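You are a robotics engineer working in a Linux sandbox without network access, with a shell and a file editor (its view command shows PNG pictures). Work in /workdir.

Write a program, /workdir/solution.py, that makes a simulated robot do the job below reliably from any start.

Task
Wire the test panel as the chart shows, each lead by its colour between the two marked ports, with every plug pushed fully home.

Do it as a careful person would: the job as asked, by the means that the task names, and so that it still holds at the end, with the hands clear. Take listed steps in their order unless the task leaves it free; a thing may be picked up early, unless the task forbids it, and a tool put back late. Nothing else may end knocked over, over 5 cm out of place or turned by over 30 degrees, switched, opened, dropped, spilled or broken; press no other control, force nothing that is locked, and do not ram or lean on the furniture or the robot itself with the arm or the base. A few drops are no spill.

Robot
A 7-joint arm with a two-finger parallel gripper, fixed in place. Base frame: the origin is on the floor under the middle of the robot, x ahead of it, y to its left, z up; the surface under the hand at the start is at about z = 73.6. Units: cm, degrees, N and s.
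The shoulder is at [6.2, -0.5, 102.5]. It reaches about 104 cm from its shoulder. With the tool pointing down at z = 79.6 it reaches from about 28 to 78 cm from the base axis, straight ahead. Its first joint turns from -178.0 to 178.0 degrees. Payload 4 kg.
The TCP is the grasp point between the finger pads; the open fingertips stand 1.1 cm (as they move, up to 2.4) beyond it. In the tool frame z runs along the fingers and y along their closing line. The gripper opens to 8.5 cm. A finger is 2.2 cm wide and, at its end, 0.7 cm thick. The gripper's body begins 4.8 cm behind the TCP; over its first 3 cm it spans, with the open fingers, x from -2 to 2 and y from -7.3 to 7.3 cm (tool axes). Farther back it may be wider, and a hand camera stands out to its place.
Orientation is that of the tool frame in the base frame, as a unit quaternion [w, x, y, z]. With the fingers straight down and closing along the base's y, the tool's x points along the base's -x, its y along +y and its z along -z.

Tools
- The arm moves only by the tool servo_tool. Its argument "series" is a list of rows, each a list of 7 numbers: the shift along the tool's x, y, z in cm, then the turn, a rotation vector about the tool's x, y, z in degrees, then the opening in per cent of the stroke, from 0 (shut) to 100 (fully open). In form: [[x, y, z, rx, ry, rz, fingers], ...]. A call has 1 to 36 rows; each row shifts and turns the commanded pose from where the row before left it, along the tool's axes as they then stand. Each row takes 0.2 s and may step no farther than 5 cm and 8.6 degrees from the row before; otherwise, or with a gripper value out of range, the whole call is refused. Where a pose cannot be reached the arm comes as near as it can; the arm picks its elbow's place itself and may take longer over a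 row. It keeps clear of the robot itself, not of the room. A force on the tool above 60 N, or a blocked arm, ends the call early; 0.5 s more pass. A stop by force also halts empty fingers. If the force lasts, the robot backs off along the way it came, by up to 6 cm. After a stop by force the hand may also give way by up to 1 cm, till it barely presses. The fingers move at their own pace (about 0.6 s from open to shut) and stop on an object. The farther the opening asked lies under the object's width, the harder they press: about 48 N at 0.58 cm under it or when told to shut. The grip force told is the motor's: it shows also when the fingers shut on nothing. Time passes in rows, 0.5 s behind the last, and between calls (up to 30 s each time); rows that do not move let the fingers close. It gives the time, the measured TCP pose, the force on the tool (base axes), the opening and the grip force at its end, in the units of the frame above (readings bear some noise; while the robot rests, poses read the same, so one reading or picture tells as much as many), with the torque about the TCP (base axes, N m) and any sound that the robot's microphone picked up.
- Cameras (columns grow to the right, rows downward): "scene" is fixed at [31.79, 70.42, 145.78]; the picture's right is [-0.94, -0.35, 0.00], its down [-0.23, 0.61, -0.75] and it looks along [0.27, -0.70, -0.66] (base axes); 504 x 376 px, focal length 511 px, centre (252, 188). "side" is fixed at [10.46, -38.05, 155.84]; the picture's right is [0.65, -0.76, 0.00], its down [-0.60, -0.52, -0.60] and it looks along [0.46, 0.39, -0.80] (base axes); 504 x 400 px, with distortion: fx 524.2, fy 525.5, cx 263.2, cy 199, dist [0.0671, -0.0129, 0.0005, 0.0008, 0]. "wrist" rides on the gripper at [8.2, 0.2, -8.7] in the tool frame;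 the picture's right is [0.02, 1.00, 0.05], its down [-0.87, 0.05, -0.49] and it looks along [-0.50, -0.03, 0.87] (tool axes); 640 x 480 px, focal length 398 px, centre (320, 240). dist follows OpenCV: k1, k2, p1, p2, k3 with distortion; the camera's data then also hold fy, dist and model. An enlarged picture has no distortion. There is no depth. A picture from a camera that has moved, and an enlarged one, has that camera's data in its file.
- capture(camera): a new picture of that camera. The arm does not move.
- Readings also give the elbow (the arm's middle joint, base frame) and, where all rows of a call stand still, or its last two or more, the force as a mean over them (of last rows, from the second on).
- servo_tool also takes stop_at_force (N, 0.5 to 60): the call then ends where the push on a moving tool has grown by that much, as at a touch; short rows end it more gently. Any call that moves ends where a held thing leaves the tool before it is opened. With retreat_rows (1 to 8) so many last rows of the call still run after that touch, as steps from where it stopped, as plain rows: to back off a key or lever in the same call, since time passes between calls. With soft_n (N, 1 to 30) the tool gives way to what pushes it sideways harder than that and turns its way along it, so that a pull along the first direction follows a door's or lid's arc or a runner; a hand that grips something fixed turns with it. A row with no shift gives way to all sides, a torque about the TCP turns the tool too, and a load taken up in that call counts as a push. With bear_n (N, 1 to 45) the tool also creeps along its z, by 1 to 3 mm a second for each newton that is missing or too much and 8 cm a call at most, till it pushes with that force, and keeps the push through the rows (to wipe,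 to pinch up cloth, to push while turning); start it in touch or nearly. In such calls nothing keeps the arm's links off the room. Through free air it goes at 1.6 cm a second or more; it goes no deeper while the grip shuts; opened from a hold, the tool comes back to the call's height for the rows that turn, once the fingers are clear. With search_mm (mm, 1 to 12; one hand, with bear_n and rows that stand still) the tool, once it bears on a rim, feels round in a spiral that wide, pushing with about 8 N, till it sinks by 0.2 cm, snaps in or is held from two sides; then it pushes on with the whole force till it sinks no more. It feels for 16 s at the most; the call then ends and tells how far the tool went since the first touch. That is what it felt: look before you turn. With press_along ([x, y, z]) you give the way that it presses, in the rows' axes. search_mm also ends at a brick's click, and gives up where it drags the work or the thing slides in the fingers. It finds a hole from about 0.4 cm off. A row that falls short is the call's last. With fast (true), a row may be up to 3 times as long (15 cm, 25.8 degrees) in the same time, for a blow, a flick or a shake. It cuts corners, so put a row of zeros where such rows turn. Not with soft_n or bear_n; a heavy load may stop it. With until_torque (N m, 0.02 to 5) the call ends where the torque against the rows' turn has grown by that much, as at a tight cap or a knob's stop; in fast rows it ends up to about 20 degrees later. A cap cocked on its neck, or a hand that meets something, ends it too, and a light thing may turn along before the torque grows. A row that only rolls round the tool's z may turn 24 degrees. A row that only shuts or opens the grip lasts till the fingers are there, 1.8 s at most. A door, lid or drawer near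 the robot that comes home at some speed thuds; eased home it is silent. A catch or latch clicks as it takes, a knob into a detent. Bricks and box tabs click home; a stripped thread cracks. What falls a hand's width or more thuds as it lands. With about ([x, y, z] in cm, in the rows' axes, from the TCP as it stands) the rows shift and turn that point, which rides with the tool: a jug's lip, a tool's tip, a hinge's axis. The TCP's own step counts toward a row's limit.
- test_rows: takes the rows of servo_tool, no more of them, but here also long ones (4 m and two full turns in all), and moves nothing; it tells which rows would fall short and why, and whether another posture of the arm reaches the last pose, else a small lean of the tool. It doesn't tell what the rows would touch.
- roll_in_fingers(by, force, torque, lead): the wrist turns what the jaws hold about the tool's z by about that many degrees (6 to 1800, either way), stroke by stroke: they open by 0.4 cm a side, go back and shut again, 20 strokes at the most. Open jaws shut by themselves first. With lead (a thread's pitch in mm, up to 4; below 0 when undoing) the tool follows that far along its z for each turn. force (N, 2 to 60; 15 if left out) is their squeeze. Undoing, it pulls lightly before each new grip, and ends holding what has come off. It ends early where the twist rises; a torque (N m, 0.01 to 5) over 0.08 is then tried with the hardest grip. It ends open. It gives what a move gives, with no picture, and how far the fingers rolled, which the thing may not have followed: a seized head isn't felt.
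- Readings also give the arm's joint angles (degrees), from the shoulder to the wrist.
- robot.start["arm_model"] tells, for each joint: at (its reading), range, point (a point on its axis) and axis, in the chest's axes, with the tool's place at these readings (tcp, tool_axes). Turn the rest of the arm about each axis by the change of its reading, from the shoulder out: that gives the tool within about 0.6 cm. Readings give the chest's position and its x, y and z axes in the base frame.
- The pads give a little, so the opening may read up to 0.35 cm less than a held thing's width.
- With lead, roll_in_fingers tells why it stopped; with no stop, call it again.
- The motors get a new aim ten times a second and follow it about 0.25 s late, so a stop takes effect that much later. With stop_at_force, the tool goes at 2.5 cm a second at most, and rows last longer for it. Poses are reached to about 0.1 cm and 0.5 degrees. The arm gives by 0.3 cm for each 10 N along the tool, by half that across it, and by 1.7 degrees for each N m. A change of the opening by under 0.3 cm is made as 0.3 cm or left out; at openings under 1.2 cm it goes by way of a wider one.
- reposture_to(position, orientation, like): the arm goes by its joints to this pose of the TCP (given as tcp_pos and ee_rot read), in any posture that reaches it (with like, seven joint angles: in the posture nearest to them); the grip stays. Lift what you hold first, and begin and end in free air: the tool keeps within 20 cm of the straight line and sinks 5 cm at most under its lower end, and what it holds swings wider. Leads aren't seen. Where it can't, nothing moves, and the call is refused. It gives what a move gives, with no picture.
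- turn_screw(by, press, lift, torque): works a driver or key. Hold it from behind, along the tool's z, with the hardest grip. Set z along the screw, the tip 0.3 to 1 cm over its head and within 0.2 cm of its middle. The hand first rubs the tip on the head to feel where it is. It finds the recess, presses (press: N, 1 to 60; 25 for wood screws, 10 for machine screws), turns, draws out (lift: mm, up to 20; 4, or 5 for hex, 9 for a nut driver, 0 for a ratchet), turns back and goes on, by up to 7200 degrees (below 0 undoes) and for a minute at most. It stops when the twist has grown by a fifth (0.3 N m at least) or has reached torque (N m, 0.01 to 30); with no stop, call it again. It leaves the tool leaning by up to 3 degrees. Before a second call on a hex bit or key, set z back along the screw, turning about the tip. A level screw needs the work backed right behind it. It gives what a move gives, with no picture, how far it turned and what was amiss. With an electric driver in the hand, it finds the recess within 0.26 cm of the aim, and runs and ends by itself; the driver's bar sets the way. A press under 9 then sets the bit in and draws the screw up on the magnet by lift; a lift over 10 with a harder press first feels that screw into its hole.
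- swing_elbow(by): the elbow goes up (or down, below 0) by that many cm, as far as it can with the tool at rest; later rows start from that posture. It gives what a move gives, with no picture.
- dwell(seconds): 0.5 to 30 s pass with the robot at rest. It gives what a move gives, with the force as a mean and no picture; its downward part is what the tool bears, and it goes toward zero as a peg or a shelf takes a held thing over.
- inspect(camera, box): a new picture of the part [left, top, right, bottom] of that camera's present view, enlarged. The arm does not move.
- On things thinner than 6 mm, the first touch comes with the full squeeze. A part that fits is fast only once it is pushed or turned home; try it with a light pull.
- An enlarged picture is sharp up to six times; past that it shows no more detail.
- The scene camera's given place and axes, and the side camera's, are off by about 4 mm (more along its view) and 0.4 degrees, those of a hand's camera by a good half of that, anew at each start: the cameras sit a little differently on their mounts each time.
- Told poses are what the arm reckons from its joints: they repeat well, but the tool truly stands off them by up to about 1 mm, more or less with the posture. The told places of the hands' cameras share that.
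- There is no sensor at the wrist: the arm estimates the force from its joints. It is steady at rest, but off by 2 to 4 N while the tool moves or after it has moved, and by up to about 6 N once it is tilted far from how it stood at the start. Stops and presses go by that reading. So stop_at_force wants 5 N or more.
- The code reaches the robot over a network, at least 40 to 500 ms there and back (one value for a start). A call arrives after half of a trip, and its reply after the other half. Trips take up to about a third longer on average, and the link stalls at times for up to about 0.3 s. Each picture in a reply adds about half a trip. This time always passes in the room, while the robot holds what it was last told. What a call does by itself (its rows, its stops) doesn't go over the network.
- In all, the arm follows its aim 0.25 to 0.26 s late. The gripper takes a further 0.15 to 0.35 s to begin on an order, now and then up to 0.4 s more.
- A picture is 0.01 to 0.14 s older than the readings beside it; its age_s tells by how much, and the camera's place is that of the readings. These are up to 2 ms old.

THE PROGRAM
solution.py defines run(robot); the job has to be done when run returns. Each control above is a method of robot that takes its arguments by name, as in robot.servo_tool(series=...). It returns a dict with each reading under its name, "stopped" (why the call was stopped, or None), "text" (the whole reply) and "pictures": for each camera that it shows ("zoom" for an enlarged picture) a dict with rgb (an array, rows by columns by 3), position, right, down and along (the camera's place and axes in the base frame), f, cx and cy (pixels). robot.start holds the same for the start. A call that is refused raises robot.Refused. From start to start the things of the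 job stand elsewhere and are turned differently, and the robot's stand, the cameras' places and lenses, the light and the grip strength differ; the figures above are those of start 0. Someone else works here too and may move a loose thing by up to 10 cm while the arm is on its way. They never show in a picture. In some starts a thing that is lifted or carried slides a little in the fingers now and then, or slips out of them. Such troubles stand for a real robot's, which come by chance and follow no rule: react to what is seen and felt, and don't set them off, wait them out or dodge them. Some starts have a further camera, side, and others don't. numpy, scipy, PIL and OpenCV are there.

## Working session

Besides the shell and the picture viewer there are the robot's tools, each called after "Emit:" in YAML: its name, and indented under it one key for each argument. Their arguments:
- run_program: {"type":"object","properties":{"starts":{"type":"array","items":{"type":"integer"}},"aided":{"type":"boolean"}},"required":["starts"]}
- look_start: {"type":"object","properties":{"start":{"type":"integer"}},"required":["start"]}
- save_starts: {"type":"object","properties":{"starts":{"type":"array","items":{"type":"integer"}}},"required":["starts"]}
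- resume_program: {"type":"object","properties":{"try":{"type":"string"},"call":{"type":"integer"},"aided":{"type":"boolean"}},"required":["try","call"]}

Start 0 reads:
clock: 0.0
tcp_pos: [54.2, -5.69, 101.19]
ee_rot: [0.001, 0.001, 1.0, 0.0]
contact_force: [0.0, 0.0, 0.0]
torque: [0.0, 0.0, 0.0]
finger_gap: 8.53
grip_force: 0.1
joint angles: [20.3, 29.5, 44.7, 80.9, -20.8, 77.9, -155.2]
elbow: [26.0, 6.61, 138.9]
chest position: [0.01, 0.02, 102.47]
chest axes: [[1.0, -0.0002, 0.0], [0.0002, 1.0, 0.0], [0.0, 0.0, 1.0]]
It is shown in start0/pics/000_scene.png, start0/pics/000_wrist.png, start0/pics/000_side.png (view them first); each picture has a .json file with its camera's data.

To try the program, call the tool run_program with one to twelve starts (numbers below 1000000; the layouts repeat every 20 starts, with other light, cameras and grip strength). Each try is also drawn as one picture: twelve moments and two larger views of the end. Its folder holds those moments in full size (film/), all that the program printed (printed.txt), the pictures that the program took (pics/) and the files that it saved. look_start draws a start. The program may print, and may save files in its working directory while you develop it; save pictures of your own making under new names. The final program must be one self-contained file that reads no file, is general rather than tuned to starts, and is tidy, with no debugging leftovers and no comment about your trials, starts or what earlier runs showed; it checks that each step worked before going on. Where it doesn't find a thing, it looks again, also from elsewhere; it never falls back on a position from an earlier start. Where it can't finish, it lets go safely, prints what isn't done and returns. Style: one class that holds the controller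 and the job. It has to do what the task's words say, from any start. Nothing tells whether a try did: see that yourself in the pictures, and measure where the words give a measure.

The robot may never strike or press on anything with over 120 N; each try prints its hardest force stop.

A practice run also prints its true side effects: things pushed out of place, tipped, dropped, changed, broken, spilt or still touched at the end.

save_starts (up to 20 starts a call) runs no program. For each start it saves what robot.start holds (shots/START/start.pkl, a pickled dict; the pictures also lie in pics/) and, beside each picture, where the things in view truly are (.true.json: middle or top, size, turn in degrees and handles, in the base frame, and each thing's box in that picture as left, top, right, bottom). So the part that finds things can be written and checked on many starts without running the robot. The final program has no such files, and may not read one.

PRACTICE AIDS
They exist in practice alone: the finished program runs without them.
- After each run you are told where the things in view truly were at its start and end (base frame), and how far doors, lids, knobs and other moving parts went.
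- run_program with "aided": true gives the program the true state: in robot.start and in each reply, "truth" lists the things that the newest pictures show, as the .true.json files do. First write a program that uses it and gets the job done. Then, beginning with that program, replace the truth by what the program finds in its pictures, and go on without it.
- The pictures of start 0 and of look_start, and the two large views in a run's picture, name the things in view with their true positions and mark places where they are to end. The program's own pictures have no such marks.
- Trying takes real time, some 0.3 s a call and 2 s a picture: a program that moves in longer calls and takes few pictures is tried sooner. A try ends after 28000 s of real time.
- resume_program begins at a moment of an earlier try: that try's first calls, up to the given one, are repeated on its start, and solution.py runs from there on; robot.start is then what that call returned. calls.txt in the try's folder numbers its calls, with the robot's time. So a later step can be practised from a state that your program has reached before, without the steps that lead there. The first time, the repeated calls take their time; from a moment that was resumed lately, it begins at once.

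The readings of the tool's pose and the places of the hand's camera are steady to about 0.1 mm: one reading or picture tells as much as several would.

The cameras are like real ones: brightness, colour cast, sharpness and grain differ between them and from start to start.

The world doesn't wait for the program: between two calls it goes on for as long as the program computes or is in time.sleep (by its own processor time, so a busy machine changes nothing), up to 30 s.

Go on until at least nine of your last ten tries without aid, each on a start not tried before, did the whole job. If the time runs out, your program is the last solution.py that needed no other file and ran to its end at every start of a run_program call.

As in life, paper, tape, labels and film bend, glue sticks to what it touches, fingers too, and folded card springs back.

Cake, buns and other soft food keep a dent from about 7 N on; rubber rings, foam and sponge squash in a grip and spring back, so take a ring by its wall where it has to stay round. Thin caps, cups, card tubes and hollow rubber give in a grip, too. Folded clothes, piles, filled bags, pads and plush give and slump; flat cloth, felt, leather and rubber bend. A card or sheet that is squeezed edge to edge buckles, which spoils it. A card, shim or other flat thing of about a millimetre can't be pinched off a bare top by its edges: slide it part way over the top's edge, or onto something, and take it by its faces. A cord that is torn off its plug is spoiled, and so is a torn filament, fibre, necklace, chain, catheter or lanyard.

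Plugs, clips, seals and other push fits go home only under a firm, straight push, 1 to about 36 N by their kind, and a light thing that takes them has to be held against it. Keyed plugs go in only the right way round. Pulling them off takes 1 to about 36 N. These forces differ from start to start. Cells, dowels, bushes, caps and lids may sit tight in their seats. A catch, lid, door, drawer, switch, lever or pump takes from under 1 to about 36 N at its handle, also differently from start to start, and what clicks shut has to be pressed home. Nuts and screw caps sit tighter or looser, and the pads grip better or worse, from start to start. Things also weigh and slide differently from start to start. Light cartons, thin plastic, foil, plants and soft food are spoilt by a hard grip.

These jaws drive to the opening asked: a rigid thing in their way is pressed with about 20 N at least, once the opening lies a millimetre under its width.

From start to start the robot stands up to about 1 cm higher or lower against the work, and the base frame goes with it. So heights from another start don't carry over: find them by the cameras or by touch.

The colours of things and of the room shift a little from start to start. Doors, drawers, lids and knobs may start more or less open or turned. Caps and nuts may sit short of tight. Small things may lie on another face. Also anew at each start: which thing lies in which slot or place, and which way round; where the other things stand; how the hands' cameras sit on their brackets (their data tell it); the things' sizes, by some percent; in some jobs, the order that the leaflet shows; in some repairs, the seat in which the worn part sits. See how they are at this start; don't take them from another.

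```bash
cd /workdir; ls -laR . | head -50; cat start0/pics/*.json; nproc; free -g; python3 -c "import cv2, numpy, scipy; print(cv2.__version__, numpy.__version__, scipy.__version__)"
```

```text
.:
total 16
drwxr-xr-x  4 agent agent 4096 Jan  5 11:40 .
drwxr-xr-x 22 root  root  4096 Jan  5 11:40 ..
drwxr-xr-x  2 agent agent 4096 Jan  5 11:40 pics
drwxr-xr-x  3 agent agent 4096 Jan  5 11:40 start0

./pics:
total 8
drwxr-xr-x 2 agent agent 4096 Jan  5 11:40 .
drwxr-xr-x 4 agent agent 4096 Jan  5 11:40 ..

./start0:
total 12
drwxr-xr-x 3 agent agent 4096 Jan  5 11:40 .
drwxr-xr-x 4 agent agent 4096 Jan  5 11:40 ..
drwxr-xr-x 2 agent agent 4096 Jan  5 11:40 pics

./start0/pics:
total 1060
drwxr-xr-x 2 agent agent   4096 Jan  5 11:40 .
drwxr-xr-x 3 agent agent   4096 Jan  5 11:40 ..
-rw-r--r-- 1 agent agent    196 Jan  1  1970 000_scene.json
-rw-r--r-- 1 agent agent 313779 Jan  1  1970 000_scene.png
-rw-r--r-- 1 agent agent    275 Jan  1  1970 000_side.json
-rw-r--r-- 1 agent agent 294624 Jan  1  1970 000_side.png
-rw-r--r-- 1 agent agent    195 Jan  1  1970 000_wrist.json
-rw-r--r-- 1 agent agent 451356 Jan  1  1970 000_wrist.png
{"position": [31.79, 70.42, 145.78], "right": [-0.9354, -0.3536, 0.0], "down": [-0.2324, 0.6147, -0.7537], "along": [0.2665, -0.705, -0.6572], "f": 510.8, "cx": 252.0, "cy": 188.0, "age_s": 0.032}{"position": [10.46, -38.05, 155.84], "right": [0.6531, -0.7573, 0.0], "down": [-0.6044, -0.5212, -0.6026], "along": [0.4563, 0.3935, -0.7981], "f": 524.2, "cx": 263.2, "cy": 199.0, "fy": 525.5, "dist": [0.0671, -0.0129, 0.0005, 0.0008, 0], "model": "radial", "age_s": 0.019}{"position": [45.93, -5.5, 109.87], "right": [-0.0215, 0.9984, -0.0507], "down": [0.8673, 0.0439, 0.4958], "along": [0.4972, -0.0332, -0.867], "f": 398.1, "cx": 320.0, "cy": 240.0, "age_s":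 0.05}2
               total        used        free      shared  buff/cache   available
Mem:               3           0           3           0           0           3
Swap:              0           0           0
4.12.0 2.3.5 1.16.1
```

View /workdir/start0/pics/000_scene.png

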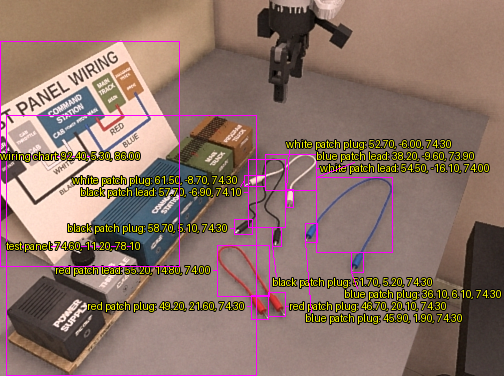

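View /workdir/start0/pics/000_wrist.png

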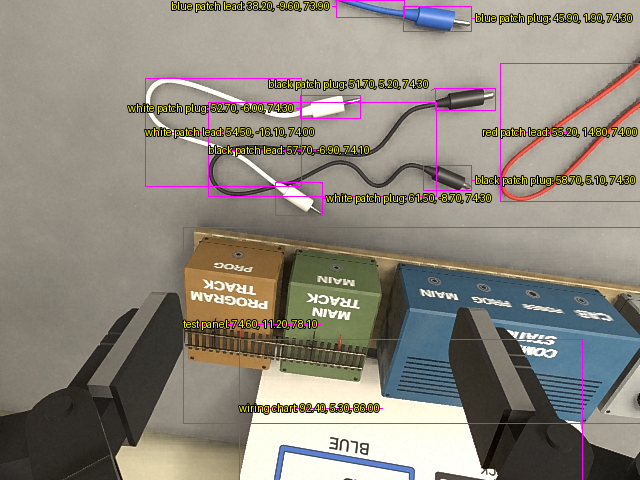

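View /workdir/start0/pics/000_side.png

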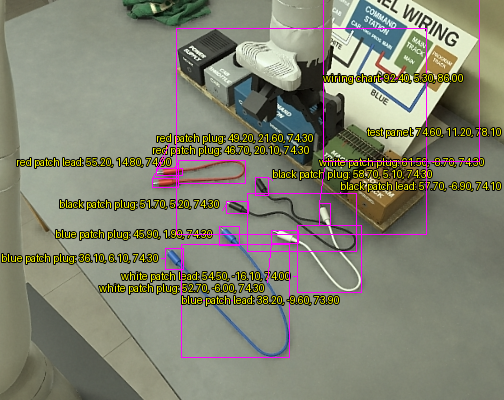

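Emit:
save_starts:
  starts: [0,1,2,3,4,5,6,7,8,9,10,11,12,13,14,15,16,17,18,19]

```text
shots/0: start.pkl, pics/000_scene.true.json, pics/000_wrist.true.json, pics/000_side.true.json
shots/1: start.pkl, pics/000_scene.true.json, pics/000_wrist.true.json, pics/000_side.true.json
shots/2: start.pkl, pics/000_scene.true.json, pics/000_wrist.true.json, pics/000_side.true.json
shots/3: start.pkl, pics/000_scene.true.json, pics/000_wrist.true.json, pics/000_side.true.json
shots/4: start.pkl, pics/000_scene.true.json, pics/000_wrist.true.json, pics/000_side.true.json
shots/5: start.pkl, pics/000_scene.true.json, pics/000_wrist.true.json, pics/000_side.true.json
shots/6: start.pkl, pics/000_scene.true.json, pics/000_wrist.true.json, pics/000_side.true.json
shots/7: start.pkl, pics/000_scene.true.json, pics/000_wrist.true.json, pics/000_side.true.json
shots/8: start.pkl, pics/000_scene.true.json, pics/000_wrist.true.json, pics/000_side.true.json
shots/9: start.pkl, pics/000_scene.true.json, pics/000_wrist.true.json, pics/000_side.true.json
shots/10: start.pkl, pics/000_scene.true.json, pics/000_wrist.true.json, pics/000_side.true.json
shots/11: start.pkl, pics/000_scene.true.json, pics/000_wrist.true.json, pics/000_side.true.json
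shots/12: start.pkl, pics/000_scene.true.json, pics/000_wrist.true.json, pics/000_side.true.json
shots/13: start.pkl, pics/000_scene.true.json, pics/000_wrist.true.json, pics/000_side.true.json
shots/14: start.pkl, pics/000_scene.true.json, pics/000_wrist.true.json, pics/000_side.true.json
shots/15: start.pkl, pics/000_scene.true.json, pics/000_wrist.true.json, pics/000_side.true.json
shots/16: start.pkl, pics/000_scene.true.json, pics/000_wrist.true.json, pics/000_side.true.json
shots/17: start.pkl, pics/000_scene.true.json, pics/000_wrist.true.json, pics/000_side.true.json
shots/18: start.pkl, pics/000_scene.true.json, pics/000_wrist.true.json, pics/000_side.true.json
shots/19: start.pkl, pics/000_scene.true.json, pics/000_wrist.true.json, pics/000_side.true.json
```

```bash
cd /workdir; ls -R shots/0; cat shots/0/pics/000_scene.true.json; echo; cat shots/0/pics/000_wrist.true.json; echo; python3 -c "
import pickle
d=pickle.load(open('shots/0/start.pkl','rb'))
for k,v in d.items():
    if k=='pictures':
        for c,p in v.items():
            print(c,{a:(b if a!='rgb' else b.shape) for a,b in p.items()})
    else: print(k,repr(v))
"
```

```text
shots/0:
pics
start.pkl

shots/0/pics:
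000_scene.json
000_scene.png
000_scene.true.json
000_side.json
000_side.png
000_side.true.json
000_wrist.json
000_wrist.png
000_wrist.true.json
{"time_s": 0.0, "things": [{"name": "black patch lead", "centre": [57.7, -6.9, 74.1], "corners": [[52.1, 3.1, 74.3], [58.0, -16.7, 74.5], [60.6, -16.2, 74.8], [57.9, 3.1, 74.3]], "top_z": 74.8, "box": [248, 159, 285, 227]}, {"name": "black patch plug", "centre": [51.7, 5.2, 74.3], "size": [1.4, 1.4, 4.8], "yaw": 11.0, "tilt": 90, "foot_top_z": [73.5, 75.1], "box": [272, 227, 281, 246]}, {"name": "black patch plug", "centre": [58.7, 5.1, 74.3], "size": [1.4, 1.4, 4.8], "yaw": -21.0, "tilt": 90, "foot_top_z": [73.5, 75.1], "box": [234, 219, 252, 234]}, {"name": "white patch lead", "centre": [54.5, -16.1, 74.0], "corners": [[51.4, -21.0, 73.8], [54.1, -22.0, 73.9], [60.1, -10.6, 74.4], [53.2, -8.3, 74.3]], "top_z": 74.4, "box": [265, 154, 316, 190]}, {"name": "white patch plug", "centre": [52.7, -6.0, 74.3], "size": [1.4, 1.4, 5.2], "yaw": -166.0, "tilt": 90, "foot_top_z": [73.4, 75.2], "box": [286, 189, 293, 207]}, {"name": "white patch plug", "centre": [61.5, -8.7, 74.3], "size": [1.4, 1.4, 5.2], "yaw": 146.0, "tilt": 89, "foot_top_z": [73.4, 75.3], "box": [244, 175, 265, 186]}, {"name": "red patch lead", "centre": [55.2, 14.8, 74.0], "corners": [[48.5, 18.5, 74.3], [58.6, 10.2, 73.8], [60.6, 12.5, 73.9], [51.0, 20.1, 74.3]], "top_z": 74.3, "box": [217, 245, 269, 296]}, {"name": "red patch plug", "centre": [46.7, 20.1, 74.3], "size": [1.4, 1.4, 5.2], "yaw": -132.0, "tilt": 90, "foot_top_z": [73.4, 75.3], "box": [268, 292, 285, 316]}, {"name": "red patch plug", "centre": [49.2, 21.6, 74.3], "size": [1.4, 1.4, 5.2], "yaw": -130.0, "tilt": 90, "foot_top_z": [73.4, 75.3], "box": [251, 295, 268, 319]}, {"name": "blue patch lead", "centre":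 [38.2, -9.6, 73.9], "corners": [[35.7, 3.7, 74.3], [34.0, -18.6, 73.8], [37.9, -19.0, 74.0], [45.7, -0.4, 74.3]], "top_z": 74.3, "box": [316, 177, 392, 252]}, {"name": "blue patch plug", "centre": [36.1, 6.1, 74.3], "size": [1.4, 1.4, 5.2], "yaw": 171.0, "tilt": 90, "foot_top_z": [73.4, 75.2], "box": [351, 252, 363, 272]}, {"name": "blue patch plug", "centre": [45.9, 1.9, 74.3], "size": [1.4, 1.4, 5.2], "yaw": 173.0, "tilt": 90, "foot_top_z": [73.4, 75.2], "box": [305, 223, 317, 242]}, {"name": "test panel", "centre": [74.6, 11.2, 78.1], "size": [62.8, 12.6, 9.0], "yaw": -96.0, "tilt": 0, "foot_top_z": [73.6, 82.6], "box": [6, 115, 256, 375]}, {"name": "wiring chart", "centre": [92.4, 5.3, 86.0], "size": [39.2, 18.0, 24.8], "yaw": -100.0, "tilt": 0, "foot_top_z": [73.6, 98.4], "box": [0, 41, 179, 266]}]}
{"time_s": 0.0, "things": [{"name": "black patch lead", "centre": [57.7, -6.9, 74.1], "corners": [[52.1, 3.1, 74.3], [58.0, -16.7, 74.5], [60.6, -16.2, 74.8], [57.9, 3.1, 74.3]], "top_z": 74.8, "box": [208, 102, 436, 196]}, {"name": "black patch plug", "centre": [51.7, 5.2, 74.3], "size": [1.4, 1.4, 4.8], "yaw": 11.0, "tilt": 90, "foot_top_z": [73.5, 75.1], "box": [435, 88, 495, 110]}, {"name": "black patch plug", "centre": [58.7, 5.1, 74.3], "size": [1.4, 1.4, 4.8], "yaw": -21.0, "tilt": 90, "foot_top_z": [73.5, 75.1], "box": [423, 165, 471, 190]}, {"name": "white patch lead", "centre": [54.5, -16.1, 74.0], "corners": [[51.4, -21.0, 73.8], [54.1, -22.0, 73.9], [60.1, -10.6, 74.4], [53.2, -8.3, 74.3]], "top_z": 74.4, "box": [145, 78, 301, 186]}, {"name": "white patch plug", "centre": [52.7, -6.0, 74.3], "size": [1.4, 1.4, 5.2], "yaw": -166.0, "tilt": 90, "foot_top_z": [73.4, 75.2], "box": [300, 95, 360, 118]}, {"name": "white patch plug", "centre": [61.5, -8.7, 74.3], "size":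 [1.4, 1.4, 5.2], "yaw": 146.0, "tilt": 89, "foot_top_z": [73.4, 75.3], "box": [275, 182, 322, 215]}, {"name": "red patch lead", "centre": [55.2, 14.8, 74.0], "corners": [[48.5, 18.5, 74.3], [58.6, 10.2, 73.8], [60.6, 12.5, 73.9], [51.0, 20.1, 74.3]], "top_z": 74.3, "box": [500, 63, 640, 201]}, {"name": "red patch plug", "centre": [46.7, 20.1, 74.3], "size": [1.4, 1.4, 5.2], "yaw": -132.0, "tilt": 90, "foot_top_z": [73.4, 75.3]}, {"name": "red patch plug", "centre": [49.2, 21.6, 74.3], "size": [1.4, 1.4, 5.2], "yaw": -130.0, "tilt": 90, "foot_top_z": [73.4, 75.3]}, {"name": "blue patch lead", "centre": [38.2, -9.6, 73.9], "corners": [[35.7, 3.7, 74.3], [34.0, -18.6, 73.8], [37.9, -19.0, 74.0], [45.7, -0.4, 74.3]], "top_z": 74.3, "box": [336, 0, 404, 17]}, {"name": "blue patch plug", "centre": [36.1, 6.1, 74.3], "size": [1.4, 1.4, 5.2], "yaw": 171.0, "tilt": 90, "foot_top_z": [73.4, 75.2]}, {"name": "blue patch plug", "centre": [45.9, 1.9, 74.3], "size": [1.4, 1.4, 5.2], "yaw": 173.0, "tilt": 90, "foot_top_z": [73.4, 75.2], "box": [403, 6, 471, 31]}, {"name": "test panel", "centre": [74.6, 11.2, 78.1], "size": [62.8, 12.6, 9.0], "yaw": -96.0, "tilt": 0, "foot_top_z": [73.6, 82.6], "box": [183, 227, 640, 423]}, {"name": "wiring chart", "centre": [92.4, 5.3, 86.0], "size": [39.2, 18.0, 24.8], "yaw": -100.0, "tilt": 0, "foot_top_z": [73.6, 98.4], "box": [239, 339, 582, 480]}]}
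stopped None
text 'clock: 0.0\ntcp_pos: [54.2, -5.69, 101.19]\nee_rot: [0.001, 0.001, 1.0, 0.0]\ncontact_force: [0.0, 0.0, 0.0]\ntorque: [0.0, 0.0, 0.0]\nfinger_gap: 8.53\ngrip_force: 0.1\njoint angles: [20.3, 29.5, 44.7, 80.9, -20.8, 77.9, -155.2]\nelbow: [26.0, 6.61, 138.9]\nchest position: [0.01, 0.02, 102.47]\nchest axes: [[1.0, -0.0002, 0.0], [0.0002, 1.0, 0.0], [0.0, 0.0, 1.0]]'
clock 0.0
tcp_pos [54.2, -5.69, 101.19]
ee_rot [0.001, 0.001, 1.0, 0.0]
contact_force [0.0, 0.0, 0.0]
torque [0.0, 0.0, 0.0]
finger_gap 8.53
grip_force 0.1
joint angles [20.3, 29.5, 44.7, 80.9, -20.8, 77.9, -155.2]
elbow [26.0, 6.61, 138.9]
chest position [0.01, 0.02, 102.47]
chest axes [[1.0, -0.0002, 0.0], [0.0002, 1.0, 0.0], [0.0, 0.0, 1.0]]
scene {'position': array([ 31.79,  70.42, 145.78]), 'right': array([-0.9354, -0.3536,  0.    ]), 'down': array([-0.2324,  0.6147, -0.7537]), 'along': array([ 0.2665, -0.705 , -0.6572]), 'f': 510.8, 'cx': 252.0, 'cy': 188.0, 'age_s': 0.032, 'rgb': (376, 504, 3)}
wrist {'position': array([ 45.93,  -5.5 , 109.87]), 'right': array([-0.0215,  0.9984, -0.0507]), 'down': array([0.8673, 0.0439, 0.4958]), 'along': array([ 0.4972, -0.0332, -0.867 ]), 'f': 398.1, 'cx': 320.0, 'cy': 240.0, 'age_s': 0.05, 'rgb': (480, 640, 3)}
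side {'position': array([ 10.46, -38.05, 155.84]), 'right': array([ 0.6531, -0.7573,  0.    ]), 'down': array([-0.6044, -0.5212, -0.6026]), 'along': array([ 0.4563,  0.3935, -0.7981]), 'f': 524.2, 'cx': 263.2, 'cy': 199.0, 'fy': 525.5, 'dist': array([ 0.0671, -0.0129,  0.0005,  0.0008,  0.    ]), 'model': 'radial', 'age_s': 0.019, 'rgb': (400, 504, 3)}
arm_model {'at': [20.34, 29.46, 44.67, 80.92, -20.78, 77.93, -155.16], 'range': [[-175.0, 175.0], [-126.0, 126.0], [-175.0, 175.0], [2.0, 145.0], [-175.0, 175.0], [-117.0, 117.0], [-175.0, 175.0]], 'point': [[6.0, 0.0, -12.84], [6.19, -0.5, 0.0], [16.11, 2.5, 18.32], [26.02, 6.65, 36.42], [44.72, -1.36, 31.86], [54.13, -5.7, 29.66], [54.17, -5.68, 12.91]], 'axis': [[0.0, 0.0, 1.0], [-0.3476, 0.9376, 0.0], [-0.4611, -0.171, -0.8707], [0.3267, 0.8796, -0.3457], [-0.8874, 0.4114, 0.208], [0.4208, 0.9071, 0.0013], [-0.0017, -0.0006, 1.0]], 'slides': [False, False, False, False, False, False, False], 'tcp': [54.19, -5.67, -1.29], 'tool_axes': [[-1.0, 0.0008, -0.0017], [0.0008, 1.0, 0.0006], [0.0017, 0.0006, -1.0]]}
```

```bash
cd /workdir; mkdir -p v; python3 -c "
import cv2,numpy as np
for cam in ['scene','wrist']:
  for j in range(4 if cam=='wrist' else 2):
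    n=6 if cam=='wrist' else 12
    ims=[]
    for i in range(j*n,j*n+n):
        im=cv2.imread(f'shots/{i%20}/pics/000_{cam}.png'); 
        if cam=='scene': im=cv2.resize(im,(504,376))
        cv2.putText(im,str(i),(5,25),0,0.8,(0,255,255),2); ims.append(im)
    c=3 if cam=='wrist' else 4
    cv2.imwrite(f'v/{cam}{j}.png',np.vstack([np.hstack(ims[k:k+c]) for k in range(0,n,c)]))
"
```

```text
(no output)
```

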